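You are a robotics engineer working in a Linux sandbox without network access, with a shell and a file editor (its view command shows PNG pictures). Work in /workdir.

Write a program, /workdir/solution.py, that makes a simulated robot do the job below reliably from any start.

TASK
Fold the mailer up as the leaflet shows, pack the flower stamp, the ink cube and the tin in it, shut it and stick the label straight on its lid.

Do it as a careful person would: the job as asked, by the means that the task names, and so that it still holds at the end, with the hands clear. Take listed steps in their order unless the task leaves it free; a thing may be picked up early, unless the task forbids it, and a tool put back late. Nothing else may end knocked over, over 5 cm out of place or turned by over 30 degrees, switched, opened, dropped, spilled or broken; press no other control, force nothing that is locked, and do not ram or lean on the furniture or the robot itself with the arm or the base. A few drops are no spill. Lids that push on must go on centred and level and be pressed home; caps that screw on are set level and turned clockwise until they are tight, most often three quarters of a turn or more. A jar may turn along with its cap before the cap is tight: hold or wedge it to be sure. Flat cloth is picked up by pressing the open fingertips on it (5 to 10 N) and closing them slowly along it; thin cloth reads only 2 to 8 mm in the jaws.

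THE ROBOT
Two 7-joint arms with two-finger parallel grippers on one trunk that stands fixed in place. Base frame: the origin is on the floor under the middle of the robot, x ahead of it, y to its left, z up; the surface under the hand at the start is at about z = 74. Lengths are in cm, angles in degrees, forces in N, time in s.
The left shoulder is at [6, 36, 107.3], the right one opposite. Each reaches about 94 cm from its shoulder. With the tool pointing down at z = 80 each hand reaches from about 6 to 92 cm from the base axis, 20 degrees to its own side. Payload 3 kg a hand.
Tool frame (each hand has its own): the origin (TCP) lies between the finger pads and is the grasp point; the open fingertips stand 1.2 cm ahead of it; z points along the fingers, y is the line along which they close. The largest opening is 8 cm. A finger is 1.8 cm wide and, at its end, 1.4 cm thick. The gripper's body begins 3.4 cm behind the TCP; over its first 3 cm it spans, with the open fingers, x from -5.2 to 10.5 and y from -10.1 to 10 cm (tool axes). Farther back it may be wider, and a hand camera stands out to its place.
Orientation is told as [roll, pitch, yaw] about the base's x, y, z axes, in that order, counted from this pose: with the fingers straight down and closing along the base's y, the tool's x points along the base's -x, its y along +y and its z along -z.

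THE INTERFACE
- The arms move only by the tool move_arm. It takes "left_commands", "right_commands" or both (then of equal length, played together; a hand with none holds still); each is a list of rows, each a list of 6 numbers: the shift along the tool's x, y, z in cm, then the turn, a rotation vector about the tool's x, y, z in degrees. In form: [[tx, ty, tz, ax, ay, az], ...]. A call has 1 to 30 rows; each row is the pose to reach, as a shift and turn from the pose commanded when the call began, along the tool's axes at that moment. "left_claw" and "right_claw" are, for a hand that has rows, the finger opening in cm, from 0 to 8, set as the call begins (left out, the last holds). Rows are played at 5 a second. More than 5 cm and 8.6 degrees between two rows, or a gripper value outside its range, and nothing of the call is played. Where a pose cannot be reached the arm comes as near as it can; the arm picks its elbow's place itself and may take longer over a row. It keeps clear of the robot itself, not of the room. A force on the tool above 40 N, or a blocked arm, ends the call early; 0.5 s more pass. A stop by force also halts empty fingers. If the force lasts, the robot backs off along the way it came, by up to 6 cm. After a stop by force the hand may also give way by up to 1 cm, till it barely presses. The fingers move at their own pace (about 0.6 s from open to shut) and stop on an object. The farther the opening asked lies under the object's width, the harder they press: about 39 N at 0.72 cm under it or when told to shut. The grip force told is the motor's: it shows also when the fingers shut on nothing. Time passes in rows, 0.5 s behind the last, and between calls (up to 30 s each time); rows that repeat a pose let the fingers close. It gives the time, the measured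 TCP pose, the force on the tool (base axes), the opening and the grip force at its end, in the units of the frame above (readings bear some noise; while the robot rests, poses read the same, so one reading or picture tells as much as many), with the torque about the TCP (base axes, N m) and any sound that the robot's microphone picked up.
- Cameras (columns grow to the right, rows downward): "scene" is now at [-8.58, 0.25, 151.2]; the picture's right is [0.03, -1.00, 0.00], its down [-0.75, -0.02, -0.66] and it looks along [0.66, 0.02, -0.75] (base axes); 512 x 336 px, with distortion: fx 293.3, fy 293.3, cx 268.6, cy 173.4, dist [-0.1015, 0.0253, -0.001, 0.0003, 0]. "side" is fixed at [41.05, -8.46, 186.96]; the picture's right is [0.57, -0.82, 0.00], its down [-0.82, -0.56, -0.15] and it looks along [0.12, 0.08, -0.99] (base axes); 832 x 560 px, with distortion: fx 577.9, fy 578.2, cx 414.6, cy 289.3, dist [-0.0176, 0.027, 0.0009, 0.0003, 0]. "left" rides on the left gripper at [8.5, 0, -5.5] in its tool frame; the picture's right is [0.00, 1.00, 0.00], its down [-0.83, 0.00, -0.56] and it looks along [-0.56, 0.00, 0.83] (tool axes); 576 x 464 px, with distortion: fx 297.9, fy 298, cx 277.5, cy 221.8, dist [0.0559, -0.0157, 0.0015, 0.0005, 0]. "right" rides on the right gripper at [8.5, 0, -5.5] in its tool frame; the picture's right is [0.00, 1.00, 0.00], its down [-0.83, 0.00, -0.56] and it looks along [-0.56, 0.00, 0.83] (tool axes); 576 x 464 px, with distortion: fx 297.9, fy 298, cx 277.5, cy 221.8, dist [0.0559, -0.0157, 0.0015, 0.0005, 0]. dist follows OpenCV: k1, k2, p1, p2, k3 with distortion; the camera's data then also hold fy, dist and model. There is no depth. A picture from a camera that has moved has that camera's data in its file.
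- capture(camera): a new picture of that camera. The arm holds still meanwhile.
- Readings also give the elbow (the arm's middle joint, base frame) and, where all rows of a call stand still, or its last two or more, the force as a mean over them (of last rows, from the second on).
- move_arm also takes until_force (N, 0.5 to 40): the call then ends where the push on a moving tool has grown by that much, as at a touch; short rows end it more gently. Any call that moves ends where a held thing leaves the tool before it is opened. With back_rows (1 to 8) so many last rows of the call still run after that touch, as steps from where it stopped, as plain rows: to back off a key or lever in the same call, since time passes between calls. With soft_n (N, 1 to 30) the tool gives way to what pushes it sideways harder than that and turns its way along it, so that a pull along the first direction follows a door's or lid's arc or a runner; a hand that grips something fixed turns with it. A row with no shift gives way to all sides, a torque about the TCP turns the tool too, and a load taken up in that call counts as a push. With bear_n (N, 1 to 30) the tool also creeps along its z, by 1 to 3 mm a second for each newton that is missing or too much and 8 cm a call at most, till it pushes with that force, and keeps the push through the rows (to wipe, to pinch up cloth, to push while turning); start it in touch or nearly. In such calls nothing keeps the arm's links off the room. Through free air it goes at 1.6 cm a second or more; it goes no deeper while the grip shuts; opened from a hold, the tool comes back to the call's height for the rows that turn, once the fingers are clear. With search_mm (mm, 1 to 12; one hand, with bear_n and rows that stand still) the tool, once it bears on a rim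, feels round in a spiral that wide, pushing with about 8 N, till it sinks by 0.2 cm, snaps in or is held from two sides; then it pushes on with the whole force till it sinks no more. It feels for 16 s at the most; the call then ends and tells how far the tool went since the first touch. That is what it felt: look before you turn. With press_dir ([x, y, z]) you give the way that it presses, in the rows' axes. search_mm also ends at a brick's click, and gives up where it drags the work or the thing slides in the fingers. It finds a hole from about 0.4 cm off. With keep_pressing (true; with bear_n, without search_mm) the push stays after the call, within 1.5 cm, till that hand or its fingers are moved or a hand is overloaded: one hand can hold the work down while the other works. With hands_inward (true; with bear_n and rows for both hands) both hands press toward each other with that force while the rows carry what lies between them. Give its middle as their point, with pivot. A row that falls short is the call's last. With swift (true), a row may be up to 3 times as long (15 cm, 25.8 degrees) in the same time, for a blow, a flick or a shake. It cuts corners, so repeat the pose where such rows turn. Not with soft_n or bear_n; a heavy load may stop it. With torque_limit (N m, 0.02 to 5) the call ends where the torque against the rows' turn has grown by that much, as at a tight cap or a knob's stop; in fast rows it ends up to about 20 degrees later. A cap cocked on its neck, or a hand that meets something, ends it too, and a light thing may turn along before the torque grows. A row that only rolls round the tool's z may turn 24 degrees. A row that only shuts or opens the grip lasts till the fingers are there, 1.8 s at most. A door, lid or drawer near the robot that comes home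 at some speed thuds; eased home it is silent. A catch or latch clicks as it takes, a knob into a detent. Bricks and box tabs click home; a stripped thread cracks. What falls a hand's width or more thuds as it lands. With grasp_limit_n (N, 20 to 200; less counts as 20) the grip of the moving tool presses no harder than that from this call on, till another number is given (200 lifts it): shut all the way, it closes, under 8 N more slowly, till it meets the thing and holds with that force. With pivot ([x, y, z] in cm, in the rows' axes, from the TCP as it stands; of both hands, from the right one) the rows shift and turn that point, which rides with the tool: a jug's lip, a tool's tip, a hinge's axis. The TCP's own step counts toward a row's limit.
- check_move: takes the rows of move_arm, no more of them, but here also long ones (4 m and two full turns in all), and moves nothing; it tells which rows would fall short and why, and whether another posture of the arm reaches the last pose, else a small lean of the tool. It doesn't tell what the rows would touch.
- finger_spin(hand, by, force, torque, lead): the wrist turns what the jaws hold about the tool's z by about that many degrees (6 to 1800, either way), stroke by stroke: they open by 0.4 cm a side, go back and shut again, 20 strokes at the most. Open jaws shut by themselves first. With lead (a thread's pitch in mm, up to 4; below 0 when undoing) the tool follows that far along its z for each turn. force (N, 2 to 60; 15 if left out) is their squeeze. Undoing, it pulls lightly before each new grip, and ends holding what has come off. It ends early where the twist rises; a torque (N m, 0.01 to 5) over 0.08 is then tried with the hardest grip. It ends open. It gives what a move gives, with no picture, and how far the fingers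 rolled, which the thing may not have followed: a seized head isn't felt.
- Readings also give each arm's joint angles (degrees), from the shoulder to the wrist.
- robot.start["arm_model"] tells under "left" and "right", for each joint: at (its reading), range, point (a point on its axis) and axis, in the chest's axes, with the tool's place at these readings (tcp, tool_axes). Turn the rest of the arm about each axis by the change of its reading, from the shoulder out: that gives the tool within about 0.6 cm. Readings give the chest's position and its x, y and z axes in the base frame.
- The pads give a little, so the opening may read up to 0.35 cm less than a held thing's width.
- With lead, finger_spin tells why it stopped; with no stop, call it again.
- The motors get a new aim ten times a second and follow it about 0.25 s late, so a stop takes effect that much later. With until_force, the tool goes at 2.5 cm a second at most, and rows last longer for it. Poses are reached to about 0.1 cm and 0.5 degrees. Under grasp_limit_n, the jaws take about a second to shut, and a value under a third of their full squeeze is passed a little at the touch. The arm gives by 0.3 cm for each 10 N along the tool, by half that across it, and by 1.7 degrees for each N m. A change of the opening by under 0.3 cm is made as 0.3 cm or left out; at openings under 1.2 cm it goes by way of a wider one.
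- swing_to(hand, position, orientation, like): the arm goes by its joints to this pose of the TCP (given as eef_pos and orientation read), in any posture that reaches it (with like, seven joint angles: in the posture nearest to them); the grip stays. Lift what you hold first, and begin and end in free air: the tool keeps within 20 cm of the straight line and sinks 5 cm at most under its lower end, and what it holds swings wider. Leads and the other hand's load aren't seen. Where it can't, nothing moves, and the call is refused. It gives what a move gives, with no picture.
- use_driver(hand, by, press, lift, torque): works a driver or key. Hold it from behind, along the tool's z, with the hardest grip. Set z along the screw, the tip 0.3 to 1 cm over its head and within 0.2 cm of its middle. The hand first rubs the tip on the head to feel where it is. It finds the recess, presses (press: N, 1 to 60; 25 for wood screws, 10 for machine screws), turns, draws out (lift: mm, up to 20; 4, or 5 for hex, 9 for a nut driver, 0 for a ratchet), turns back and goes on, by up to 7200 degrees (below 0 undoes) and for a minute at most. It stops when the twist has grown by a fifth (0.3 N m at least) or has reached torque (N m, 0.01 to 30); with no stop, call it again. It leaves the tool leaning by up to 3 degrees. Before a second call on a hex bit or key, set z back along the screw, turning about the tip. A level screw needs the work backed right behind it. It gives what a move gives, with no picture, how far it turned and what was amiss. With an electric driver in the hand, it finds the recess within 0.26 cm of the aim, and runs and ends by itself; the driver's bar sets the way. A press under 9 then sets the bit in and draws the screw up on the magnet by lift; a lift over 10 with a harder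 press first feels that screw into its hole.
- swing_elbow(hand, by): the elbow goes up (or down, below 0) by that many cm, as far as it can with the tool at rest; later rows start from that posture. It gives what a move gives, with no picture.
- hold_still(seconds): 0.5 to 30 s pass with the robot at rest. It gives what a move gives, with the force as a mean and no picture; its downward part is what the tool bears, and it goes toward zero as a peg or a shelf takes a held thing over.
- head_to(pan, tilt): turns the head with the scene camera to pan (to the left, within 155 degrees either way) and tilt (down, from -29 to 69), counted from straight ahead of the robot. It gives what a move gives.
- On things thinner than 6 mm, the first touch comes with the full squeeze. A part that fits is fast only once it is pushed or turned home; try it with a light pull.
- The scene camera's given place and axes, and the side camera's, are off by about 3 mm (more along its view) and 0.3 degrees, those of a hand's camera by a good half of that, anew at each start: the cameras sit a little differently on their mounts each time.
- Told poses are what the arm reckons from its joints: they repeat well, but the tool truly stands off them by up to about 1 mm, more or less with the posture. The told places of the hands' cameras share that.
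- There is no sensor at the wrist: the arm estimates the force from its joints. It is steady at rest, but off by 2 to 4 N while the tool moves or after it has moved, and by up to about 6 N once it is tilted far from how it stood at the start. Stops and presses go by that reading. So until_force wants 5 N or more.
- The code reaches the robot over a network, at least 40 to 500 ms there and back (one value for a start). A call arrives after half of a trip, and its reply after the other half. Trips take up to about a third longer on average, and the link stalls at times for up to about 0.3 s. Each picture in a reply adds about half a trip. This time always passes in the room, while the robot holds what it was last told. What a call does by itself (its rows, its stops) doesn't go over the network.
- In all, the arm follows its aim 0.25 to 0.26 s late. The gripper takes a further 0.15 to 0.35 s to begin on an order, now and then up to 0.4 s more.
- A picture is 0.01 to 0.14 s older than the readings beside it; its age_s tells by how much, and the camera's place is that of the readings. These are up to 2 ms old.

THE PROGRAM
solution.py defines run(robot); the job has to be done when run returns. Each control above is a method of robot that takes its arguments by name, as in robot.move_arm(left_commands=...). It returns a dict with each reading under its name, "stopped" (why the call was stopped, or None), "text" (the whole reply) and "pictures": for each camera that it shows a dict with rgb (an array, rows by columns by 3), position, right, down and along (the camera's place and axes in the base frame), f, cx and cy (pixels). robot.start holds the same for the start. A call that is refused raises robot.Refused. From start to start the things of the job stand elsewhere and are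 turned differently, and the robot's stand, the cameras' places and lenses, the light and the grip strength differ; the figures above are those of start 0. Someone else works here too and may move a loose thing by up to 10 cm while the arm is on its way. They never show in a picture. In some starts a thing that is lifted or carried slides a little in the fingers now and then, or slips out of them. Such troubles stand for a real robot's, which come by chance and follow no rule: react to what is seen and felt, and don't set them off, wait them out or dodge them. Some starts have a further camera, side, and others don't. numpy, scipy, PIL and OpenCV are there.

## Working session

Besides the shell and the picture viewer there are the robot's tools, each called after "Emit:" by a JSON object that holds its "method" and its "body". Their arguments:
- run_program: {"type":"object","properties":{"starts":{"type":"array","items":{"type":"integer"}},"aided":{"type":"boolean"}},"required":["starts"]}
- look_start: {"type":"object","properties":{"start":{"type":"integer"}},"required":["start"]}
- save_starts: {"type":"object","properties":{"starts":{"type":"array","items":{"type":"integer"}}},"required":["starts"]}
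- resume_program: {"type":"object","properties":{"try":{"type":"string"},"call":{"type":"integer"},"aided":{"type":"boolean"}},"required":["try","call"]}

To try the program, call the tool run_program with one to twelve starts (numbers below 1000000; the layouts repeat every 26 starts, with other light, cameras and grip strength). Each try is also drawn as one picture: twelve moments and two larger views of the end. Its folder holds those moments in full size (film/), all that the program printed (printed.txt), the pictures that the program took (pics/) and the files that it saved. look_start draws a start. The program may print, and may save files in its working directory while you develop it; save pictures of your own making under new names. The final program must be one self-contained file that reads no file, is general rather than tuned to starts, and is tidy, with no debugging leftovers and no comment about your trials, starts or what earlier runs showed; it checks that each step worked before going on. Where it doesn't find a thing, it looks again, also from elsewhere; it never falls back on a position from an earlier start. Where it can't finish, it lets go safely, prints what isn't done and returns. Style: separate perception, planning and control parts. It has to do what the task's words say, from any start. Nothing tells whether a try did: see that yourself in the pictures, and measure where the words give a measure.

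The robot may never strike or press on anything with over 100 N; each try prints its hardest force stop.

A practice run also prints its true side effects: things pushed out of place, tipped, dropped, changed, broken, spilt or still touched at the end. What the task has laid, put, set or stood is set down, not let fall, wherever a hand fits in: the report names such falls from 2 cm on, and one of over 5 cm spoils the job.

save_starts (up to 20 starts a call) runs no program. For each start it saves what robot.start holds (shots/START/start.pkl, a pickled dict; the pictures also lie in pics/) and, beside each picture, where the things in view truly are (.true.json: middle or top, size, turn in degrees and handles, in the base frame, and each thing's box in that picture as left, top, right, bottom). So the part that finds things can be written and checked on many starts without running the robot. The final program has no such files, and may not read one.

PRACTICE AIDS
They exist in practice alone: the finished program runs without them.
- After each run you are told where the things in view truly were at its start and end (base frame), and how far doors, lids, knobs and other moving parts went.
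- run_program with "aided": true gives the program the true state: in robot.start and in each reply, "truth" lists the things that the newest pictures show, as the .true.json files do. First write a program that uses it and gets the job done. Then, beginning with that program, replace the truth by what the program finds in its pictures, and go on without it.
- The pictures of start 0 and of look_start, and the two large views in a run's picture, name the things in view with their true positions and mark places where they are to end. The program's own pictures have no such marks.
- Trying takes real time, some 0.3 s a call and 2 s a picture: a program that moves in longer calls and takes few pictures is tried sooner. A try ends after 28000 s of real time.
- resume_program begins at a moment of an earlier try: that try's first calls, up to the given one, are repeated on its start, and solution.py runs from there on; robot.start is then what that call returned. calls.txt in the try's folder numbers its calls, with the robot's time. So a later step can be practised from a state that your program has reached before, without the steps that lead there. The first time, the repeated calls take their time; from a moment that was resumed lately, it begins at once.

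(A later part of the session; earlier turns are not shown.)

```bash
cd /workdir; sed -n 270,552p src/e_job.py
```

```text
        def carried(base, wall):
            return grip.turned(FRONT_CREASE, X, 90 - wall).turned(BACK_CREASE, X, -base)

        way = [carried(a, 90 - 0.7 * a) for a in steps(0, 114, 7)]
        self.go('right', *way[:7], step=2.5)
        self.trace('half', 'right')  #DEV
        self.go('right', *way[7:], step=2.5)
        arms.wait(CREASE_TIME)
        self.trace('over', 'right')  #DEV
        self.go('right', *way[-2:-6:-1], step=2.5)
        arms.lift_off('left')
        self.go('left', press.shifted(vec(-2, 2, 3)), press.shifted(vec(-18, 3, 14)), self.aside('left', press))
        self.trace('unpressed')  #DEV
        self.go('right', *way[-6::-1], grip.shifted(0.5 * Z), step=2.5)
        self.trace('down')  #DEV
        self.leave_front(grip.shifted(0.5 * Z))
        self.angles = {'front': 52, 'back': 50}
        self.look('front', 'back', 'lid')

    def hold_flap(self, hand):
        """Holds the blank by the flat side flap on the hand's side."""
        s = SIDE[hand]
        hold = standing(tool((s * 18.5, -1.0, 0), s * X, (s * 12, 0), at=(FINGER, 0, TIP)), 5.5, CARD + 1)
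        self.from_aside(hand, hold, hold.shifted(12 * Z), hold, claw=5.5)
        self.arms.press_down(hand, HOLD)

    def let_go(self, hand):
        self.arms.lift_off(hand)
        self.go(hand, self.here(hand).shifted(10 * Z), self.aside(hand, self.here(hand)))

    def deep_front(self):
        """Overfolds the front wall so that it springs back to upright. Open jaws keep the hand off the back wall."""
        def push(angle, opening):
            a = np.radians(angle)
            radius, under = np.interp(angle, [70, 100], [FRONT, 5.0]), np.interp(angle, [70, 100], [1.1, 0])
            return tool((4.0, -DEPTH - radius * np.cos(a), radius * np.sin(a) - under + CARD), X, (10, 0),
                        at=(0, -opening / 2 - THICK, TIP))

        start = push(25, 0).shifted(-0.7 * Y)
        self.trace('to deep front')  #DEV
        self.from_aside('right', start, start.shifted(9 * Z), start, claw=0)
        self.go('right', *[push(a, 0) for a in steps(25, 75, 9)], step=1.5)
        self.go('right', *[push(75, w) for w in (2, 5, 8, 8)], claw=8)
        self.go('right', *[push(a, 8) for a in steps(75, 146, 9)], step=1.5)
        self.arms.wait(CREASE_TIME)
        self.trace('deep front', 'right')  #DEV
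        away = push(100, 8).shifted(-2 * Y)
        self.go('right', *[push(a, 8) for a in steps(146, 100, 12)], away, away.shifted(9 * Z), step=2.5)
        self.trace('front done')  #DEV

    def deep_back(self):
        def push(angle):
            point = on_panel({'back': angle}, 'back', 3.0, DEPTH + 5.3, -CARD / 2)
            return tool(point, Y, (0, np.interp(angle, [86, 148], [48, 5])), at=(-FINGER, 0, TIP))

        def behind_tuck(angle):
            a = np.radians(angle)
            return tool((3.0, DEPTH + 23.4 * np.cos(a), 23.4 * np.sin(a) - 2.6), Y, (0, np.interp(angle, [55, 85], [0, 48])),
                        at=(-FINGER, 0, TIP))

        start = behind_tuck(34).shifted(Y)
        self.trace('to deep back')  #DEV
        self.from_aside('right', start, self.aside('right', start).shifted(4 * Z), start.shifted(vec(8, -2, 15)), start.shifted(12 * Z), start, claw=0)
        self.go('right', *[behind_tuck(a) for a in steps(34, 85, 6)], step=3)
        self.trace('behind', 'right')  #DEV
        self.go('right', push(84), step=2)
        self.trace('B88', 'right')  #DEV
        self.go('right', *[push(a) for a in steps(88, 120, 8)], step=1.2)
        self.trace('B120', 'right')  #DEV
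        self.go('right', *[push(a) for a in steps(120, 148, 7)], step=1.2)
        self.arms.wait(CREASE_TIME)
        self.trace('deep back', 'right')  #DEV
        self.go('right', *[push(a) for a in steps(148, 88, 10)], push(88).shifted(1.5 * Y), step=1.5)
        self.trace('back done')  #DEV
        self.go('right', behind_tuck(80).shifted(1.5 * Y), behind_tuck(55), behind_tuck(55).shifted(vec(2, 0, 11)),
                behind_tuck(55).shifted(vec(20, -5, 12)), self.aside('right', start))
        self.trace('away')  #DEV

    def crease_ear(self, hand, wall, first):
        self.trace(f'at {wall} ear', hand)  #DEV
        self.go(hand, *[ear_push(hand, wall, a) for a in steps(first, 60, 7)], step=1.5)
        self.trace(f'60 {wall} ear', hand)  #DEV
        self.go(hand, *[ear_push(hand, wall, a) for a in steps(60, 153, 11)], step=1.5)
        self.arms.wait(CREASE_TIME)
        self.trace(f'deep {wall} ear', hand)  #DEV
        self.go(hand, *[ear_push(hand, wall, a) for a in steps(153, 66, 14)], step=1.5)
        self.trace(f'{wall} ear back', hand)  #DEV

    def fold_ears(self, hand):
        s = SIDE[hand]
        start = ear_push(hand, 'back', -16)
        self.from_aside(hand, start, start.shifted(vec(s * 4, -1, 11)), start.shifted(vec(s * 3, 0, 4)), claw=EAR_OPENING)
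        self.go(hand, start, step=2)
        self.crease_ear(hand, 'back', -16)
        start = ear_push(hand, 'front', -16)
        self.go(hand, self.here(hand).shifted(vec(s * 2, -1, 5)), self.here(hand).shifted(vec(s * 2, -6, 8)),
                start.shifted(8 * Z), start)
        self.crease_ear(hand, 'front', -16)
        self.go(hand, self.here(hand).shifted(vec(0, -1, 7)))
        self.trace('ears done')  #DEV

    def behind_wing(self, hand, angle):
        s = SIDE[hand]
        point = on_panel({'back': angle}, f'{hand} wing', s * 11.8, 19.5, -CARD / 2)
        return tool(point, s * X, (s * 35, 0), at=(0, -s * 4.0, TIP))

    def push_back_wall(self, hand):
        """Pushes the back wall upright by the lid's wing."""
        s, start = SIDE[hand], self.behind_wing(hand, 62)
        self.go(hand, start.shifted(vec(s * 5, -3, 2)), start.shifted(s * 4 * X), start, claw=8)
        self.go(hand, *[self.behind_wing(hand, a) for a in (80, 93, 93)], step=1.2)

    def leave_back_wall(self, hand):
        self.go(hand, self.behind_wing(hand, 80), self.behind_wing(hand, 80).shifted(SIDE[hand] * 5 * X), step=2)
        self.trace('back righted', hand)  #DEV

    def right_front_wall(self, hand):
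        s = SIDE[hand]

        def behind(ahead, height=4.2):
            return tool((s * 7.0, -DEPTH + ahead, height), -Y, at=(-FINGER, -s * EAR_OPENING / 2, TIP))

        self.go(hand, behind(-3.5, 9), behind(-3.5), claw=EAR_OPENING)
        self.go(hand, behind(0.1), behind(0.1), behind(0.1), behind(-1.5), step=1.2)
        self.go(hand, behind(-1.5, 10))
        self.trace('front righted', hand)  #DEV

    def wall_finger(self, hand, out, height, opening=0.0, lean=0.0, across=THICK):
        """Jaws across a side wall, with the corner of the fingertips that lies `across` inward of the
        inner pad at that distance from the middle and that height."""
        s = SIDE[hand]
        return tool((s * out, -1.0, height), -Y, (s * lean, 0), at=(0, s * (opening / 2 + across), TIP))

    def lift_flap(self, hand, cling):
        """Lifts a side flap's inner wall off the table by its edge and creases it."""
        s, length = SIDE[hand], 6.3

        def on_edge(out, height):
            return self.wall_finger(hand, FLAP_EDGE - length + out, height)

        start = on_edge(length + 0.8, 1.0)
        self.go(hand, start.shifted(12 * Z), start, claw=0)
        self.lift_edge(hand, on_edge, length, -s * X, cling, 128)
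        self.arms.wait(1.5)
        self.trace('over', hand)  #DEV
        over = self.here(hand)
        self.go(hand, over.shifted(s * 3 * X + 0.5 * Z), over.shifted(s * 5 * X + 4.5 * Z), step=2.5)
        self.trace('inner up', hand)  #DEV

    def raise_side(self, hand):
        """Pinches the inner wall and draws the outer wall up by it."""
        s = SIDE[hand]

        def inner_wall(outer, total):
            return panel_poses({f'{hand} outer': outer, f'{hand} top': 6, f'{hand} inner': total - outer - 6})[f'{hand} inner']

        grip = tool(inner_wall(4, 90) @ vec(s * (FLAP_EDGE - 1.2), -1.0, CARD / 2), -Y)

        def carried(outer):
            return inner_wall(outer, 90 + 0.2 * (outer - 4)) @ inner_wall(4, 90).inverse() @ grip

        over = grip.shifted(s * 1.2 * X)
        self.go(hand, over.backed(4.5), over.backed(4.5), claw=7)
        self.go(hand, over, step=2)
        self.go(hand, over, grip.shifted(s * 0.4 * X), grip, grip, grip, grip, claw=0, grasp_limit_n=20)
        self.trace('pinched', hand)  #DEV
        if self.arms.opening(hand) < CARD / 2:
            self.go(hand, grip, grip, over.backed(5), claw=7, grasp_limit_n=200)
            raise Trouble('the side flap did not rise')
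        self.go(hand, *[carried(a) for a in steps(4, 30, 4)])
        self.trace('30', hand)  #DEV
        self.go(hand, *[carried(a) for a in steps(30, 60, 6)])
        self.trace('60', hand)  #DEV
        self.go(hand, *[carried(a) for a in steps(60, 88, 6)])
        self.arms.wait(2)
        self.trace('88', hand)  #DEV
        self.go(hand, carried(88), carried(88), carried(88), claw=4.8, grasp_limit_n=200)
        self.trace('opened', hand)  #DEV
        self.go(hand, self.wall_finger(hand, 6.5, 14, 4.8), self.wall_finger(hand, 13.5, 13.5, 4.8, 20), step=2.5)
        self.trace('free', hand)  #DEV

    def roll_side(self, hand):
        """One finger holds the outer wall up, the other folds the inner wall down; then they squeeze both."""
        def behind(out, height, opening, lean):
            return self.wall_finger(hand, out + CARD / 2, height, opening, lean, -opening)

        def raised(angle):
            a = np.radians(angle)
            return behind(WIDTH + 5.3 * np.cos(a), 5.3 * np.sin(a), 5.0, 40)

        self.go(hand, behind(20, 9, 5.0, 40), behind(17, 3.9, 5.0, 40), claw=5.0, step=3)
        self.go(hand, raised(45), step=1)
        self.trace('raised 45', hand)  #DEV
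        self.go(hand, *[raised(a) for a in steps(45, 90, 8)])
        self.trace('raised 90', hand)  #DEV
        self.go(hand, behind(WIDTH, 5.0, 5.0, 0), swing=4)
        self.trace('upright', hand)  #DEV
        self.go(hand, behind(WIDTH, 3.8, 5.0, 0), step=0.4)
        self.trace('down', hand)  #DEV
        for opening, height in ((4.0, 3.2), (3.2, 2.8), (2.4, 2.55), (1.6, 2.4), (0.9, 2.4)):
            self.go(hand, behind(WIDTH, height, opening, 0), claw=opening)
        self.trace('rolled', hand)  #DEV
        self.go(hand, behind(WIDTH, 1.85, 0.9, 0), step=0.1)
        self.latch_side(hand)

    def latch_side(self, hand):
        """With the double wall between the fingers, rocks the hand till the tabs drop into their slots."""
        arms, clicks = self.arms, self.arms.clicks
        arms.bear(hand, 20, 6)
        self.trace('pressed', hand)  #DEV
        for rock in (6, 8, 10):
            arms.bear(hand, 12, 6)
            for degrees, swing in ((rock, 0.4), (-rock, 1.5)):
                pose = self.here(hand)
                self.go(hand, pose.turned(pose @ vec(0, 0, -PALM), Y, -SIDE[hand] * degrees), swing=swing, bear_n=12)
                self.trace(f'rocked {degrees}', hand)  #DEV
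            arms.bear(hand, 12, 8, claw=0, grasp_limit_n=20)
            self.trace('squeezed', hand)  #DEV
            if arms.clicks - clicks >= 2:
                break
            arms.bear(hand, 12, 5, claw=0.9)
        self.go(hand, *[self.here(hand)] * 3, claw=3, grasp_limit_n=200)
        arms.lift_off(hand)
        self.go(hand, self.here(hand).shifted(6 * Z))
        self.trace('released', hand)  #DEV

    def hold_wall(self, hand):
        """Holds the box by pressing on the top of a finished side wall, the hand turned clear of the lid's wing."""
        s = SIDE[hand]
        outward = turn(Z, -s * 15) @ (s * X)
        hold = tool((s * (WIDTH - 0.235), -3.8, SIDE_TOP + 1), outward, 38 * outward[:2], at=(FINGER, 0, TIP))
        self.go(hand, hold.shifted(vec(s * 3, -3, 7)), hold, claw=0)
        self.arms.press_down(hand, HOLD)
        self.trace('wall held', hand)  #DEV

    def leave_wall(self, hand):
        self.arms.lift_off(hand)
        self.go(hand, self.here(hand).shifted(vec(SIDE[hand] * 4, -3, 5)), self.aside(hand, self.here(hand)))

    def slide_box(self, hand, goal):
        """Draws the box to a new place by its finished side wall."""
        grip = self.wall_finger(hand, WIDTH - 0.235, 4.6, across=0)
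        self.go(hand, grip.shifted(5 * Z), grip, claw=4)
        self.go(hand, grip, grip, grip, claw=0)
        self.trace('wall taken', hand)  #DEV
        self.arms.go(hand, goal @ grip.shifted(0.1 * Z), goal @ grip, step=2, swing=4)
        self.box = goal
        self.go(hand, grip, grip, grip, claw=4)
        self.go(hand, grip.shifted(6 * Z))
        self.trace('slid', hand)  #DEV

    def fold_wing(self, hand):
        """Sweeps a wing of the upright lid inward from the side, far enough to spring back square."""
        s = SIDE[hand]

        def push(angle):
            a = np.radians(angle)
            give = np.interp(angle, [0, 20, 50, 90, 120, 150], [0, 0.8, 0.6, 0, -0.4, -1.0])
            radius = np.interp(angle, [0, 60, 90, 120], [4.3, 4.3, 4.6, 4.3])
            point = vec(s * (WING_X + radius * np.cos(a)), DEPTH - radius * np.sin(a) - give, HEIGHT + 5.5)
            return tool(point, -Y, (s * 75, 0), at=(FINGER * np.interp(angle, [70, 110], [1, -1]), -s * THICK, TIP))

        start = push(-25)
        self.trace('to wing', hand)  #DEV
        self.from_aside(hand, start, start.shifted(vec(s * 5, -2, 8)), start.shifted(s * 4 * X), start, claw=0)
        for a0, a1 in ((-25, 20), (20, 50), (50, 90), (90, 120), (120, 155)):  #DEV
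            self.go(hand, *[push(a) for a in steps(a0, a1, 8)], step=1.5)
            self.trace(f'wing {a1}', hand)  #DEV
        self.arms.wait(CREASE_TIME)
        self.go(hand, *[push(a) for a in steps(155, 85, 14)], push(85).shifted(s * 3 * X), step=1.5)
        self.go(hand, push(85).shifted(vec(s * 6, -2, 7)), self.aside(hand, start))
        self.trace('wing done', hand)  #DEV

    def shut_lid(self, hand):
        """Lowers the lid by its tuck flap, folds that over the front wall, lifts its tip inside and presses the lid home."""
        s = SIDE[hand]

        def on_tuck(lid, tuck):
            point = on_panel({'back': 90, 'lid': lid, 'tuck': tuck}, 'tuck', s * 4.5, 23.51 + 4.0, -CARD / 2)
            return tool(point, -Y, at=(FINGER * np.interp(lid + tuck, [80, 100], [1, -1]), 0, TIP))

        def on_lid(lid):
            return tool(on_panel({'back': 90, 'lid': lid}, 'lid', s * 3.0, 22.3, -CARD / 2), -Y, at=(FINGER, 0, TIP))
```

```bash
cd /workdir; cat src/a_geo.py src/b_blank.py src/c_ctrl.py
```

```text
import re
from collections import namedtuple

import numpy as np
import cv2
from scipy.spatial.transform import Rotation
import pickle, traceback  #DEV
np.set_printoptions(precision=2, suppress=True, linewidth=200)  #DEV
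_log = open('log.txt', 'w'); _print = print  #DEV
def print(*a): _print(*a, file=_log, flush=True)  #DEV


class Trouble(Exception):
    """A step could not be done."""


# ---------------------------------------------------------------------------
# Geometry
# ---------------------------------------------------------------------------

X, Y, Z = np.eye(3)
TOOL_DOWN = np.diag([-1.0, 1.0, -1.0])
OUTWARD = {'left': 1.0, 'right': -1.0}      # along the base's y
OTHER = {'left': 'right', 'right': 'left'}


def vec(*v):
    return np.array(v, float)


def unit(v):
    return np.asarray(v, float) / np.linalg.norm(v)


def turn(axis, degrees):
    return Rotation.from_rotvec(unit(axis) * np.radians(degrees)).as_matrix()


def heading(v):
    return np.degrees(np.arctan2(v[1], v[0]))


def wrapped(degrees, middle=0.0, period=360.0):
    return (degrees - middle + period / 2) % period - period / 2 + middle


def steps(a, b, most):
    """Evenly spaced values after a, up to b."""
    return np.linspace(a, b, int(np.ceil(abs(b - a) / most)) + 1)[1:]


class Pose:
    def __init__(self, p=(0, 0, 0), R=None):
        self.p = np.array(p, float)
        self.R = np.eye(3) if R is None else R

    def __matmul__(self, other):
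        if isinstance(other, Pose):
            return Pose(self.p + self.R @ other.p, self.R @ other.R)
        return np.asarray(other, float) @ self.R.T + self.p

    def inverse(self):
        return Pose(-self.R.T @ self.p, self.R.T)

    def shifted(self, v):
        return Pose(self.p + v, self.R)

    def backed(self, distance):
        return self.shifted(-distance * self.R[:, 2])

    def turned(self, point, axis, degrees):
        G = turn(axis, degrees)
        return Pose(point + G @ (self.p - point), G @ self.R)

    @property
    def yaw(self):
        return heading(self.R[:, 0])


def flat_pose(x, y, z, yaw):
    return Pose((x, y, z), turn(Z, yaw))


def tool(point, camera, lean=(0, 0), at=(0, 0, 0)):
    """Tool pose with its fingers down and its camera toward `camera`, leant by `lean` (degrees
    toward x and y) and placed so that the tool's point `at` lies on `point`."""
    R = turn(Z, heading(camera) - 180) @ TOOL_DOWN
    R = Rotation.from_rotvec(np.radians([-lean[1], lean[0], 0])).as_matrix() @ R
    return Pose(np.asarray(point, float) - R @ np.asarray(at, float), R)


def lean_and_yaw(R, hand):
    """Splits a tool's turn into a lean (rotation vector) and a yaw within that wrist's range."""
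    axis = np.cross(-Z, R[:, 2])
    size = np.linalg.norm(axis)
    lean = axis / max(size, 1e-9) * np.arctan2(size, -R[2, 2])
    upright = Rotation.from_rotvec(-lean).as_matrix() @ R @ TOOL_DOWN
    return lean, wrapped(heading(upright[:, 0]), -90 * OUTWARD[hand])


def turn_between(a, b, hand):
    """Lean and yaw at a, and their changes on the way to b."""
    (lean_a, yaw_a), (lean_b, yaw_b) = lean_and_yaw(a.R, hand), lean_and_yaw(b.R, hand)
    short_way = wrapped(yaw_b - yaw_a)
    return lean_a, yaw_a, lean_b - lean_a, short_way if abs(short_way) < 20 else yaw_b - yaw_a


def between(a, b, share, hand):
    lean, yaw, more_lean, more_yaw = turn_between(a, b, hand)
    R = Rotation.from_rotvec(lean + more_lean * share).as_matrix() @ turn(Z, yaw + more_yaw * share) @ TOOL_DOWN
    return Pose(a.p + (b.p - a.p) * share, R)


def rows_needed(a, b, hand, step, swing):
    _, _, more_lean, more_yaw = turn_between(a, b, hand)
    angle = 1.05 * np.hypot(np.degrees(np.linalg.norm(more_lean)), more_yaw)
    return max(1, int(np.ceil(max(np.linalg.norm(b.p - a.p) / step, angle / swing) - 1e-6)))


# ---------------------------------------------------------------------------
# The blank. Its frame: origin under the middle of the base, x to the right, y toward the lid.
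# ---------------------------------------------------------------------------

CARD = 0.15                 # thickness
DEPTH = 5.85                # from the middle to the front and back creases
WIDTH = 8.58                # from the middle to the side creases
HEIGHT = 6.2
SIDE_TOP = 6.37             # the top of a finished side wall
FRONT = 6.12                # the front wall's height
EAR_X, WING_X, LID_LENGTH = 8.35, 7.74, 11.46
FLAP_EDGE = 21.35
FRONT_CREASE, BACK_CREASE = vec(0, -DEPTH, CARD / 2), vec(0, DEPTH, CARD / 2)


def make_panels():
    """name -> (parent, point on the crease, axis of folding, outline on the flat blank)"""
    def mirrored(outline):
        return [(-x, y) for x, y in outline[::-1]]

    def whole(half):
        return half + mirrored(half)

    panels = {
        'base': (None, None, None, whole([(WIDTH, -DEPTH), (WIDTH, DEPTH)])),
        'front': ('base', (0, -DEPTH), (-1, 0),
                  whole([(0.5, -11.1), (0.95, -11.55), (1.05, -11.97), (EAR_X, -11.97), (EAR_X, -DEPTH)])),
        'back': ('base', (0, DEPTH), (1, 0), whole([(EAR_X, DEPTH), (EAR_X, 12.05)])),
        'lid': ('back', (0, 12.05), (1, 0), whole([(WING_X, 12.05), (WING_X, 23.51)])),
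        'tuck': ('lid', (0, 23.51), (1, 0),
                 whole([(7.38, 23.51), (7.38, 26.9), (7.1, 28.05), (6.3, 28.95), (5.1, 29.27)]))}
    ear = [(EAR_X, 5.97), (13.5, 5.97), (13.8, 6.3), (13.8, 10.2), (11.2, 11.7), (EAR_X, 11.9)]
    side = {
        'outer': ('base', WIDTH, [(WIDTH, -5.9), (14.8, -5.9), (14.8, 5.9), (WIDTH, 5.9)]),
        'top': ('outer', 14.8, [(14.8, -5.62), (15.27, -5.62), (15.27, 5.62), (14.8, 5.62)]),
        'inner': ('top', 15.27, [(15.27, -5.62), (21.35, -5.28), (21.35, 5.28), (15.27, 5.62)]),
        'front ear': ('front', EAR_X, [(x, -y) for x, y in ear[::-1]]),
        'back ear': ('back', EAR_X, ear),
        'wing': ('lid', WING_X, [(WING_X, 12.2), (9.0, 12.55), (10.5, 13.45), (12.0, 15.0), (13.2, 17.15),
                                 (13.2, 21.1), (WING_X, 23.05)])}
    for hand, sign in (('right', 1), ('left', -1)):
        for name, (parent, x, outline) in side.items():
            panels[f'{hand} {name}'] = (f'{hand} {parent}' if parent in side else parent, (sign * x, 0), (0, -sign),
                                        outline if sign > 0 else mirrored(outline))
    return panels


PANELS = make_panels()


def panel_poses(angles):
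    poses = {'base': Pose()}
    for name, (parent, point, axis, _) in PANELS.items():
        if parent:
            poses[name] = poses[parent] @ Pose().turned(vec(*point, CARD / 2), vec(*axis, 0), angles.get(name, 0.0))
    return poses


def panel_outlines(angles):
    return {name: pose @ [(x, y, CARD / 2) for x, y in PANELS[name][3]] for name, pose in panel_poses(angles).items()}


def on_panel(angles, name, x, y, inside=0.0):
    """Where a point of the flat blank, `inside` over a panel's middle plane, is with these folds."""
    return panel_poses(angles)[name] @ vec(x, y, CARD / 2 + inside)


# ---------------------------------------------------------------------------
# Control
# ---------------------------------------------------------------------------

TIP = 1.2                   # from the TCP to the fingertips
PALM = 3.4                  # from the TCP back to the gripper's body
FINGER = 0.9                # half a finger's width
SHOULDER = {'left': vec(6, 36), 'right': vec(6, -36)}
THICK = 1.4                 # a finger's thickness at its end


def standing(pose, opening, height):
    """The pose, raised or lowered till the lowest corner of its fingertips is at that height."""
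    corners = [(x, y, TIP) for x in (-FINGER, FINGER) for y in (-opening / 2 - THICK, opening / 2 + THICK)]
    return pose.shifted((height - (pose @ corners)[:, 2].min()) * Z)


class Arms:
    """Both arms, moved through poses given in the base frame."""

    def __init__(self, robot):
        self.robot = robot
        self.reading = robot.start
        self.calls = 0  #DEV
        self.clicks = 0
        self.adrift = set()     # hands whose aim was read under load, and is to be read anew in free air
        self.pressing = {}      # hand -> the force with which it holds the work down
        self.aim = {hand: self.pose(hand) for hand in OUTWARD}

    def pose(self, hand):
        R = Rotation.from_euler('xyz', self.reading[f'{hand}_orientation'], degrees=True).as_matrix()
        return Pose(self.reading[f'{hand}_eef_pos'], R @ TOOL_DOWN)

    def opening(self, hand):
        return self.reading[f'{hand}_gripper_width']

    def force(self, hand):
        return np.array(self.reading[f'{hand}_wrist_force'])

    def move(self, ways, claws=None, step=4.5, swing=8.0, loaded=False, **options):
        """Plays hand -> list of poses, the n-th poses of both hands reached together. Returns whether
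        it ended at a touch that was asked for or, `loaded`, where the load left the hand."""
        count = max(len(way) for way in ways.values())
        goals = [{hand: way[min(k, len(way) - 1)] for hand, way in ways.items()} for k in range(count)]
        rows, jolts = self._rows(goals, step, swing), 0
        for hand in ways:
            self.pressing.pop(hand, None)
        while rows:
            done, stop = self._play(rows[:30], claws or {}, options)
            if stop == 'touch' or (stop == 'lost' and loaded):
                return True
            jolts += stop is not None
            if stop == 'short' or jolts > 2:
                raise Trouble('a move was cut short')
            if stop == 'jolt':
                for hand, force in list(self.pressing.items()):
                    self.hold_down(hand, force)
            rows = self._rows(rows[done:], min(step, 2.5), swing) if stop else rows[done:]
        return False

    def _rows(self, goals, step, swing):
        rows, now = [], dict(self.aim)
        for goal in goals:
            n = max(rows_needed(now[hand], goal[hand], hand, step, swing) for hand in goal)
            rows += [{hand: between(now[hand], goal[hand], (i + 1) / n, hand) for hand in goal} for i in range(n)]
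            now.update(goal)
        return rows

    def _play(self, rows, claws, options):
        """One call. Returns how many rows are done, and what stopped it: 'touch', 'jolt', 'lost', 'short' or None."""
        call = dict(options)
        for hand in rows[0]:
            shifts = [self.aim[hand].inverse() @ row[hand] for row in rows]
            call[f'{hand}_commands'] = [[*map(float, s.p), *map(float, Rotation.from_matrix(s.R).as_rotvec(degrees=True))]
                                        for s in shifts]
            if hand in claws:
                call[f'{hand}_claw'] = float(claws[hand])
        self.reading = self.robot.move_arm(**call)
        self.calls += 1  #DEV
        text, stopped = self.reading['text'], self.reading['stopped']
        extra = [l for l in text.split('\n') if not l.startswith(('t:', 'left_', 'right_', 'chest', 'head pan', 'left joints allow', 'right joints allow', 'stops so far', 'hardest press')) and 'as was asked' not in l]  #DEV
        extra += [l for l in text.split('\n') if l not in extra and any(w in l.lower() for w in ('click', 'sound', 'hear', 'thud'))]  #DEV
        if extra: print('   >>', self.reading['t'], f'c{self.calls}', [e.replace('the force on the tool passed its limit at', '').replace('(the readings are from after the stop)', '').replace('the commanded pose is now the measured one', '')[:170] for e in extra])  #DEV
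        self.clicks += sum(line.count('click') for line in text.splitlines() if line.startswith('heard'))
        short = 'out of reach' in text
        for hand in rows[0]:
            far = np.linalg.norm(rows[-1][hand].p - self.aim[hand].p) > 2
            self.aim[hand] = rows[-1][hand]
            if stopped or short or 'bear_n' in options:
                self.aim[hand] = self.pose(hand)
                self.adrift.add(hand)
            elif hand in self.adrift and far and np.linalg.norm(self.force(hand)) < 6:
                self.aim[hand] = self.pose(hand)
                self.adrift.remove(hand)
            e = self.aim[hand].inverse() @ self.pose(hand); a = np.degrees(Rotation.from_matrix(e.R).magnitude())  #DEV
            if (np.linalg.norm(e.p) > 0.3 or a > 1.5) and np.linalg.norm(self.force(hand)) < 6 and hand not in self.adrift: print(f'   off {hand[0]} c{self.calls}', self.pose(hand).p - self.aim[hand].p, f'{a:.1f}', np.int32(self.reading[hand + '_joint angles']))  #DEV
        if short or not stopped:
            return len(rows), 'short' if short else None
        row = re.search(r'stopped in row (\d+)', text)
        done = min(int(row.group(1)) if row else len(rows), len(rows)) - 1
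        return done, 'lost' if 'left the tool' in text else 'touch' if 'until_force' in options else 'jolt'

    def go(self, hand, *poses, claw=None, **options):
        return self.move({hand: list(poses)}, None if claw is None else {hand: claw}, **options)

    def shift(self, hand, v, **options):
        return self.go(hand, self.aim[hand].shifted(v), **options)

    def grip(self, hand, opening, **options):
        self.go(hand, self.aim[hand], claw=opening, **options)

    def swing(self, hand, pose, like):
        """Goes to a pose in free air, in the posture nearest to these joint angles. Returns whether it could."""
        angles = Rotation.from_matrix(pose.R @ TOOL_DOWN).as_euler('xyz', degrees=True)
        try:
            self.reading = self.robot.swing_to(hand=hand, position=pose.p.tolist(), orientation=angles.tolist(),
                                               like=[float(angle) for angle in like])
        except self.robot.Refused as e:
            print('   refused', str(e)[:300])  #DEV
            return False
        self.calls += 1  #DEV
        print('   swung', self.reading['t'], self.reading['stopped'], self.reading[hand + '_joint angles'])  #DEV
        self.aim[hand] = self.pose(hand)
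        return not self.reading['stopped']

    def picture(self, camera):
        reply = self.robot.capture(camera=camera)
        self.calls += 1; self.shot = reply  #DEV
        return reply['pictures'][camera]

    def wait(self, seconds):
        self.reading = self.robot.hold_still(seconds=seconds)
        self.calls += 1  #DEV

    def straighten(self, hand):
        """In free air with the fingers down, brings an arm that has wound itself up back to its plain posture."""
        if 12 < abs(self.reading[f'{hand}_joint angles'][4]) < 90:
            before = np.int32(self.reading[hand + '_joint angles'])  #DEV
            self.reading = self.robot.swing_elbow(hand=hand, by=20)
            self.calls += 1; print('   elbow', hand[0], before, np.int32(self.reading[hand + '_joint angles']), self.pose(hand).p - self.aim[hand].p)  #DEV
        pose, joints = self.aim[hand], self.reading[f'{hand}_joint angles']
        if abs(joints[2]) > 60 or abs(joints[4]) > 40:
            toward = -OUTWARD[hand] * heading(pose.p[:2] - SHOULDER[hand])
            self.swing(hand, pose, (toward, -5, 0, 140, 0, 45, toward + OUTWARD[hand] * lean_and_yaw(pose.R, hand)[1]))

    def touch_down(self, hand, depth=1.4):
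        """From a centimetre over a surface, lowers the hand ever more slowly. Returns whether it touched."""
        drops = [0.3, 0.5, 0.65, *np.arange(0.75, depth, 0.04)]
        return self.go(hand, *[self.aim[hand].shifted(-drop * Z) for drop in drops], until_force=5)

    def bear(self, hand, force, rows, **options):
        """Pushes straight down with that force for so many rows."""
        down = [float(v) for v in self.aim[hand].R.T @ -Z]
        self.go(hand, *[self.aim[hand]] * rows, bear_n=force, press_dir=down, **options)

    def hold_down(self, hand, force):
        self.aim[hand] = self.pose(hand)
        self.bear(hand, force, 4, keep_pressing=True)
        self.pressing[hand] = force

    def press_down(self, hand, force):
        """Lowers the fingertips onto what lies a centimetre under them and leaves them pressing."""
        if not self.touch_down(hand, 1.8):
            raise Trouble(f'the {hand} hand felt nothing under it')
        self.hold_down(hand, force)

    def lift_off(self, hand):
        self.shift(hand, 3 * Z)
        self.aim[hand] = self.pose(hand)
```

```bash
cd /workdir; cat src/bb_see.py src/bc_plan.py
```

```text
# ---------------------------------------------------------------------------
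# Perception
# ---------------------------------------------------------------------------

TABLE = 74.0
BOARD_TOP = TABLE + 0.9
LABEL_HEIGHT = TABLE + 7.5
BOARD_SIZE, FEEDER_SIZE, LABEL_SIZE, STAMP_SIZE = (10.0, 25.0), (12.0, 11.8), (5.6, 8.0), (5.0, 3.2)
FEEDER_BEHIND = 4.25        # from the label's middle to the feeder's
Fit = namedtuple('Fit', 'box angles mismatch')
PINK, BLUE, GREY = vec(17, 30), vec(-35, 42), vec(-12, 23)      # hues against the table's wood


def ramp(values, low, high):
    return np.clip((values - low) / (high - low), 0, 1)


class View:
    """A picture without lens distortion, in tones that don't depend on the light:
    redness, blueness and brightness, each in per cent over the table's wood."""

    def __init__(self, picture, correction=Pose()):
        left, _, right = np.linalg.svd(np.column_stack([picture['right'], picture['down'], picture['along']]))
        self.pose = Pose(picture['position'], left @ right) @ correction
        self.lens = np.array([[picture['f'], 0, picture['cx']], [0, picture.get('fy', picture['f']), picture['cy']], [0, 0, 1.0]])
        rgb = cv2.undistort(np.float32(picture['rgb']), self.lens, np.float64(picture.get('dist', np.zeros(5))))
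        self.rgb = rgb  #DEV
        red, green, blue = np.moveaxis(100 * np.log(cv2.GaussianBlur(rgb, (0, 0), 0.6) + 4), -1, 0)
        self.tones = np.dstack([red - green, blue - green, green])
        table = self.from_above(TABLE, (58, 0), (30, 70), 0.5)[0].reshape(-1, 3)
        wood = table[(table[:, 0] - table[:, 1] > 20) & (table[:, 0] + table[:, 1] < 5) & (table[:, 2] > 400)]
        if len(wood) < 50:
            raise Trouble('the table is not in view')
        self.tones -= np.median(wood, axis=0)

    def pixels(self, points, pose=None):
        local = (pose or self.pose).inverse() @ points
        return (local / np.maximum(local[..., 2:], 0.1) @ self.lens.T)[..., :2]

    def from_above(self, height, middle, reach, grain):
        """The tones on a level plane, rows along x and columns along y, and the cells' places."""
        xs, ys = (m + np.arange(-r, r, grain) for m, r in zip(middle, np.broadcast_to(reach, 2)))
        places = np.dstack(np.meshgrid(xs, ys, indexing='ij'))
        pixels = np.float32(self.pixels(np.dstack([places, np.full(places.shape[:2], height)])))
        return cv2.remap(self.tones, pixels, None, cv2.INTER_LINEAR, borderValue=(0, 0, -300)), places


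def hue_near(tones, hue, tolerance):
    return np.linalg.norm(tones[..., :2] - hue, axis=-1) < tolerance


def card_and_wood(tones):
    """How far each tone is card rather than wood, and whether it is one of the two at all."""
    share = tones[..., :2] @ PINK / (PINK @ PINK)
    astray = tones[..., :2] @ unit((-PINK[1], PINK[0]))
    known = (astray < 11) & (astray > -18) & (tones[..., 2] > -150)
    return np.float32(ramp(share, 0.2, 0.8)), cv2.erode(np.float32(known), np.ones((3, 3)))


def largest_patch(mask):
    count, labels, stats, _ = cv2.connectedComponentsWithStats(np.uint8(mask))
    return labels == 1 + stats[1:, cv2.CC_STAT_AREA].argmax() if count > 1 else np.zeros_like(mask, bool)


def rectangle(size, middle=(0, 0)):
    return lambda x, y: (abs(x - middle[0]) < size[0] / 2) & (abs(y - middle[1]) < size[1] / 2)


def disc(radius):
    return lambda x, y: np.hypot(x, y) < radius


def best_match(feature, places, inside, around, reach, yaws):
    """Where, and turned how, the feature stands out most within one shape against a larger one.
    Returns the contrast, the place and the yaw."""
    grain = places[1, 0, 0] - places[0, 0, 0]
    ticks = np.arange(-round(reach / grain), round(reach / grain) + 1) * grain
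    cells = np.dstack(np.meshgrid(ticks, ticks, indexing='ij'))
    found = []
    for yaw in yaws:
        local = np.moveaxis(cells @ turn(Z, yaw)[:2, :2], -1, 0)
        core, rim = inside(*local), around(*local) & ~inside(*local)
        contrast = cv2.filter2D(np.float32(feature), -1, np.float32(core / core.sum() - rim / rim.sum()),
                                borderType=cv2.BORDER_REPLICATE)
        found.append((contrast.max(), places[np.unravel_index(contrast.argmax(), contrast.shape)], yaw))
    return max(found, key=lambda match: match[0])


def find_table_span(scene):
    """The x of the table's front edge, and that of the leaflet's foot."""
    tones, places = scene.from_above(TABLE, (62, 0), (47, 40), 0.5)
    xs, (card, known) = places[:, 0, 0], card_and_wood(tones)
    top = np.mean((known > 0) & (tones[..., 2] > -30 - 20 * card), axis=1)
    edge = xs[np.argmax(cv2.blur(top, (1, 9)).ravel() > 0.55)]
    paper = cv2.erode(np.uint8(hue_near(tones, GREY, 10) & (tones[..., 2] > -15)), np.ones((3, 3)))
    wide = (paper.sum(axis=1) > 20) & (xs > edge + 42)
    return edge, xs[np.argmax(wide)] - 1.5 if wide.any() else xs[-1]


def find_board(scene):
    tones, places = scene.from_above(BOARD_TOP, (57, 25), (35, 45), 0.4)
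    contrast, place, yaw = best_match(hue_near(tones, BLUE, 14), places, rectangle(BOARD_SIZE),
                                      rectangle(np.add(BOARD_SIZE, 4)), 17, range(0, 180, 4))
    return flat_pose(*place, BOARD_TOP, yaw) if contrast > 0.3 else None


def find_label(view, near=None):
    """The label on its dark feeder, its y pointing away from its free end."""
    feeder = rectangle((10, 10), (0, FEEDER_BEHIND))
    if near is None:
        tones, places = view.from_above(LABEL_HEIGHT, (57, -35), 33, 0.3)
        contrast, place, yaw = best_match(np.clip(tones[..., 2], -60, 40), places, rectangle(LABEL_SIZE), feeder, 11,
                                          range(-150, -29, 4))
        return flat_pose(*place, LABEL_HEIGHT, yaw) if contrast > 50 else None
    tones, places = view.from_above(LABEL_HEIGHT, near.p[:2], 8, 0.05)
    paper = cv2.morphologyEx(np.uint8(hue_near(tones, GREY, 13) & (tones[..., 2] > 0)), cv2.MORPH_CLOSE, np.ones((9, 9)))
    contrast, place, yaw = best_match(paper, places, rectangle(LABEL_SIZE), rectangle(np.add(LABEL_SIZE, 1)), 6,
                                      near.yaw + np.arange(-12, 12.1, 0.5))
    return flat_pose(*place, LABEL_HEIGHT, yaw) if contrast > 0.6 else None


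def find_item(view, name, near, reach):
    """The pose of a thing's top, looked for round a point at the height of that top."""
    tones, places = view.from_above(near[2], near[:2], reach, 0.1)
    red, blue, bright = np.moveaxis(tones, -1, 0)
    lit = bright > -130
    if name == 'tin':
        match = best_match(hue_near(tones, GREY, 13) & (bright > -15), places, disc(1.7), disc(2.8), 3, [0])
    elif name == 'ink cube':
        match = best_match((blue > 56) & (red > -10) & lit, places, rectangle((3.4, 3.4)), rectangle((4.4, 4.4)), 3.3, range(0, 90, 2))
    else:
        match = best_match((red > 36) & (blue > 0) & (blue < 60) & lit, places, disc(1.1), disc(1.6), 2, [0])
    contrast, place, yaw = match
    if contrast < 0.4:
        return None
    if name == 'flower stamp':
        yaw = max(range(0, 180, 2), key=lambda yaw: edge_strength(view, flat_pose(*place, near[2], yaw), STAMP_SIZE))
    return flat_pose(*place, near[2], yaw)


def edge_strength(view, pose, size):
    """How sharply the tones change across the outline of a level rectangle."""
    ticks, half = np.linspace(-0.8, 0.8, 12), np.divide(size, 2)
    rings = [[(sign * (half[0] + out), t * half[1], 0) for sign in (1, -1) for t in ticks]
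             + [(t * half[0], sign * (half[1] + out), 0) for sign in (1, -1) for t in ticks] for out in (-0.2, 0.2)]
    inner, outer = cv2.remap(view.tones, np.float32(view.pixels(pose @ rings)), None, cv2.INTER_LINEAR)
    return np.sqrt(np.linalg.norm(inner - outer, axis=1)).mean()


def find_flat_blank(scene):
    """A first guess at the pose of the flat blank."""
    tones, places = scene.from_above(TABLE, (58, 0), (36, 50), 0.5)
    card, known = card_and_wood(tones)
    outlines = [np.float32(outline) for _, _, _, outline in PANELS.values()]

    def blank(x, y):
        sheet = np.zeros((130, 130), np.uint8)
        for outline in outlines:
            cv2.fillPoly(sheet, [np.int32(outline * 2 + 65.5)], 1)
        return cv2.remap(sheet, np.float32(x * 2 + 65), np.float32(y * 2 + 65), cv2.INTER_NEAREST) > 0

    contrast, place, yaw = best_match(card * known, places, blank, rectangle((48, 48), (0, 8.5)), 40, range(-180, 180, 5))
    return flat_pose(*place, TABLE, yaw) if contrast > 0.5 else None


class Outline:
    """Compares the card seen in a view with the outline that the mailer would have."""

    def __init__(self, view, box):
        self.view = view
        corners = view.pixels(box @ [(x, y, z) for x in (-26, 26) for y in (-17, 34) for z in (0, 22)])
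        size = view.tones.shape[1::-1]
        self.first, last = (np.clip(bound, 0, size).astype(int) for bound in (corners.min(axis=0), corners.max(axis=0)))
        self.card, self.known = card_and_wood(view.tones[self.first[1]:last[1], self.first[0]:last[0]])
        self.pixel = np.linalg.norm(view.pose.p - box.p) / view.lens[0, 0]

    def drawn(self, outlines, camera=None):
        sheet = np.zeros(np.multiply(self.card.shape, 3), np.uint8)
        for outline in outlines:
            corners = (self.view.pixels(outline, camera) - self.first) * 3 + 1
            cv2.fillPoly(sheet, [np.int32(np.clip(corners, -9000, 9000) * 16)], 255, shift=4)
        return np.float32(cv2.resize(sheet, self.card.shape[::-1], interpolation=cv2.INTER_AREA)) / 255

    def misfit(self, outlines, blur, camera=None):
        """Drawn less seen, smoothed over `blur` cm."""
        misfit = cv2.GaussianBlur((self.drawn(outlines, camera) - self.card) * self.known, (0, 0), max(blur / self.pixel, 0.8))
        return misfit * self.pixel

    def mismatch(self, outlines):
        """The share of the card, drawn or seen, that is not both."""
        drawn = self.drawn(outlines)
        return np.sum(abs(drawn - self.card) * self.known) / max(np.sum(np.maximum(drawn, self.card) * self.known), 1)


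def descend(misfit, nudges, spreads, blurs):
    """Least squares from coarse to fine. `spreads` tell how far each value is likely to be from zero."""
    values = np.zeros(len(nudges))
    for blur in blurs:
        for _ in range(5):
            now = misfit(values, blur)
            slopes = np.array([(misfit(values + nudge, blur) - misfit(values - nudge, blur)) / (2 * nudge.sum())
                               for nudge in np.diag(nudges)])
            weights = np.diag((0.3 / np.asarray(spreads)) ** 2)
            change = -np.linalg.solve(slopes @ slopes.T + weights, slopes @ now + weights @ values)
            values += change
            if np.all(abs(change) < 0.15 * np.asarray(nudges)):
                break
    return values


def mailer_outlines(box, angles):
    return [box @ outline for outline in panel_outlines(angles).values()]


def fit_mailer(views, box, angles, free=(), blurs=(1.5, 0.6, 0.15)):
    """Refines the mailer's pose and the `free` ones of its folds by its outline. Also gives the mismatch that is left."""
    sights = [Outline(view, box) for view in views]

    def state(values):
        folds = {name: angles.get(name, 0) + value for name, value in zip(free, values[3:])}
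        return box @ flat_pose(*values[:2], 0, values[2]), {**angles, **folds}

    def misfit(values, blur):
        outlines = mailer_outlines(*state(values))
        return np.concatenate([sight.misfit(outlines, blur).ravel() for sight in sights])

    box, angles = state(descend(misfit, [0.15, 0.15, 0.5] + [2.0] * len(free), [3, 3, 10] + [25] * len(free), blurs))
    return Fit(box, angles, max(sight.mismatch(mailer_outlines(box, angles)) for sight in sights))


def search_mailer(view, box, angles):
    """The place round `box` at which the mailer's outline fits best, roughly."""
    sight, ticks = Outline(view, box), np.arange(-12, 12.1, 2)
    places = [box @ flat_pose(x, y, 0, yaw) for x in ticks for y in ticks for yaw in (-15, 0, 15)]
    return min(places, key=lambda place: np.sum(sight.misfit(mailer_outlines(place, angles), 0.8) ** 2))


def fit_camera(view, box):
    """The correction of a camera's pose that makes it see the flat blank at `box`."""
    sight, outlines = Outline(view, box), mailer_outlines(box, {})

    def correction(values):
        return Pose(values[:3], Rotation.from_rotvec(values[3:], degrees=True).as_matrix())

    def misfit(values, blur):
        return 3 * sight.misfit(outlines, blur, view.pose @ correction(values)).ravel()

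    return correction(descend(misfit, [0.15, 0.15, 0.6, 0.1, 0.1, 0.5], [0.3, 0.3, 0.5, 0.3, 0.3, 0.3], (0.8, 0.15)))


# ---------------------------------------------------------------------------
# Planning: where the work is done
# ---------------------------------------------------------------------------

BOARD_SHIFT = 3.8           # little enough to leave the board in its place
WORK_YAW = -90.0            # the front wall faces the robot
# Zones (x from, to, y from, to) in the blank's frame that the card or the hands need. The hands pass over
# the low board, but not over the feeder. The left half is folded at one place, the rest at a second.
BLANK_ZONES = [(-21.5, 21.5, -6, 6), (-14, 14, -12, 22), (-8, 8, 22, 29.5)]
FIRST_LOW_ZONES = BLANK_ZONES + [(-25.3, -21, -2, 6)]
FIRST_HIGH_ZONES = BLANK_ZONES + [(0, 23, -14, 10), (20, 30, -3, 1)]
SECOND_LOW_ZONES = [(-11, 22, -12, 12)]
SECOND_HIGH_ZONES = [(0, 26, -14, -4), (0, 34, -4, 2.5), (0, 32, 2.5, 12), (0, 19, 12, 16)]
PICKING_ZONES = [(-24.2, 0, -5, 17), (-19.6, 0, -16, 0)]      # a hand that picks here would touch the box
PACKING_ZONES = [(-14, 15, -7, 8)]


def footprint(pose, size):
    ticks = np.linspace(-0.5, 0.5, 9)
    return (pose @ [(size[0] * a, size[1] * b, 0) for a in ticks for b in ticks])[:, :2]


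def intrusion(zones, stands, points, margin=1.5):
    """For each stand (x, y, yaw) of the blank, how deep the points come into its zones."""
    stands = np.asarray(stands, float)
    dx, dy = (points[:, k] - stands[..., k, None] for k in (0, 1))
    cos, sin = np.cos(np.radians(stands[..., 2:])), np.sin(np.radians(stands[..., 2:]))
    x, y = cos * dx + sin * dy, cos * dy - sin * dx
    depths = [np.minimum(np.minimum(x - x0, x1 - x), np.minimum(y - y0, y1 - y)).max(axis=-1) for x0, x1, y0, y1 in zones]
    return np.maximum(np.max(depths, axis=0) + margin, 0)


class Room:
    """What stands round the mailer."""

    def __init__(self, edge, leaflet, board, label):
        self.edge, self.leaflet = edge, leaflet
        self.set_board(board)
        self.feeder = footprint(label @ Pose((0, FEEDER_BEHIND - 1, 0)), np.add(FEEDER_SIZE, (0, 2)))

    def set_board(self, board):
        self.board, self.items = footprint(board, BOARD_SIZE), footprint(board, (0, 17))

    def make_room(self, box):
        """The shift of the board, if one is needed, that frees the blank at `box` and leaves most room for the work."""
        def cramped(shift):
            board = self.board + shift[:2]
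            overlap = intrusion(BLANK_ZONES, (*box.p[:2], box.yaw), board, margin=0.3)
            return 20 * overlap + self.rated_places(board)[0][1] + 1.5 * shift.any() + max(self.edge - board[:, 0].min(), 0)

        return min([np.zeros(3)] + [turn(Z, a) @ Y * BOARD_SHIFT for a in range(-60, 61, 20)], key=cramped)

    def crowding(self, box):
        return sum(intrusion(BLANK_ZONES, (*box.p[:2], box.yaw), points, 1) ** 2 for points in (self.board, self.feeder))

    def places(self):
        return [place for place, _ in self.rated_places(self.board)]

    def rated_places(self, board):
        """The two places that leave the hands most room within their reach, each with how cramped it is."""
        x, y = (grid.ravel() for grid in np.meshgrid(np.arange(38, 54, 0.5), np.arange(-20, 18, 0.5)))
        stands = np.column_stack([x, y, np.full(len(x), WORK_YAW)])

        def over(excess):
            return np.maximum(excess, 0) ** 2

        first = (intrusion(FIRST_LOW_ZONES, stands, board) ** 2 + intrusion(FIRST_HIGH_ZONES, stands, self.feeder) ** 2
                 + 3 * over(41.5 + 0.6 * np.maximum(abs(y) - 8, 0) - x) + 3 * over(x - 49.5 + 0.6 * np.maximum(abs(y + 4) - 7, 0))
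                 + 2 * over(self.edge + 7 - x) + over(x + 33 - self.leaflet) + 0.02 * (x - 46) ** 2 + 0.01 * (y + 3) ** 2)
        second = (intrusion(SECOND_LOW_ZONES, stands, board) ** 2 + intrusion(SECOND_HIGH_ZONES, stands, self.feeder) ** 2
                  + 3 * over(39 + 0.4 * np.maximum(abs(y - 2) - 6, 0) - x) + 3 * over(x - 50) + 3 * over(abs(y - 4) - 12)
                  + 2 * over(self.edge + 7.5 - x) + 0.03 * (x - 47) ** 2 + 0.01 * (y - 1) ** 2)
        self.costs = first.min(), second.min()  #DEV
        return [(flat_pose(*stands[cost.argmin(), :2], TABLE, WORK_YAW), cost.min()) for cost in (first, second)]

    def packing_place(self, box):
        """The place near `box` from which the hand has room to pick the things off the board."""
        stands = np.array([(box.p[0] + dx, box.p[1] + dy, WORK_YAW) for dx in range(-4, 5) for dy in range(-14, 1)])
        x, y = stands[:, :2].T
        cost = (intrusion(PICKING_ZONES, stands, self.items, 1) ** 2 + 3 * intrusion(PACKING_ZONES, stands, self.feeder) ** 2
                + 3 * np.maximum(max(self.edge + 7, 44) - x, 0) ** 2 + 0.005 * ((x - box.p[0]) ** 2 + (y - box.p[1]) ** 2))
        return flat_pose(*stands[cost.argmin(), :2], TABLE, WORK_YAW)

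    def way(self, start, goal):
        """Poses by which the blank is drawn from start to goal without sweeping anything along."""
        a, b = vec(*start.p[:2], wrapped(start.yaw, goal.yaw)), vec(*goal.p[:2], goal.yaw)
        shifts = np.arange(-12, 12.1, 2)
        stops = np.array([(a + b) / 2 + (dx, dy, share * (b - a)[2])
                          for dx in shifts for dy in shifts for share in (-0.5, -0.25, 0, 0.25, 0.5)])[:, None]
        shares = np.linspace(0.125, 1, 8)[:, None]
        ways = np.concatenate([a + (stops - a) * shares, stops + (b - stops) * shares], axis=1)
        leaflet = np.column_stack([np.full(21, self.leaflet), np.linspace(-30, 30, 21)])
        cost = sum(intrusion(BLANK_ZONES, ways, points) ** 2 for points in (self.board, self.feeder, leaflet)).sum(axis=1)
        cost += (np.maximum(max(self.edge + 7, 40) - ways[..., 0], 0) ** 2).sum(axis=1)
        cost += 0.01 * (((stops[:, 0] - (a + b) / 2) * (1, 1, 0.2)) ** 2).sum(axis=1)
        self.costs += (cost.min(),)  #DEV
        return [flat_pose(x, y, TABLE, yaw) for x, y, yaw in ways[cost.argmin()]]
```

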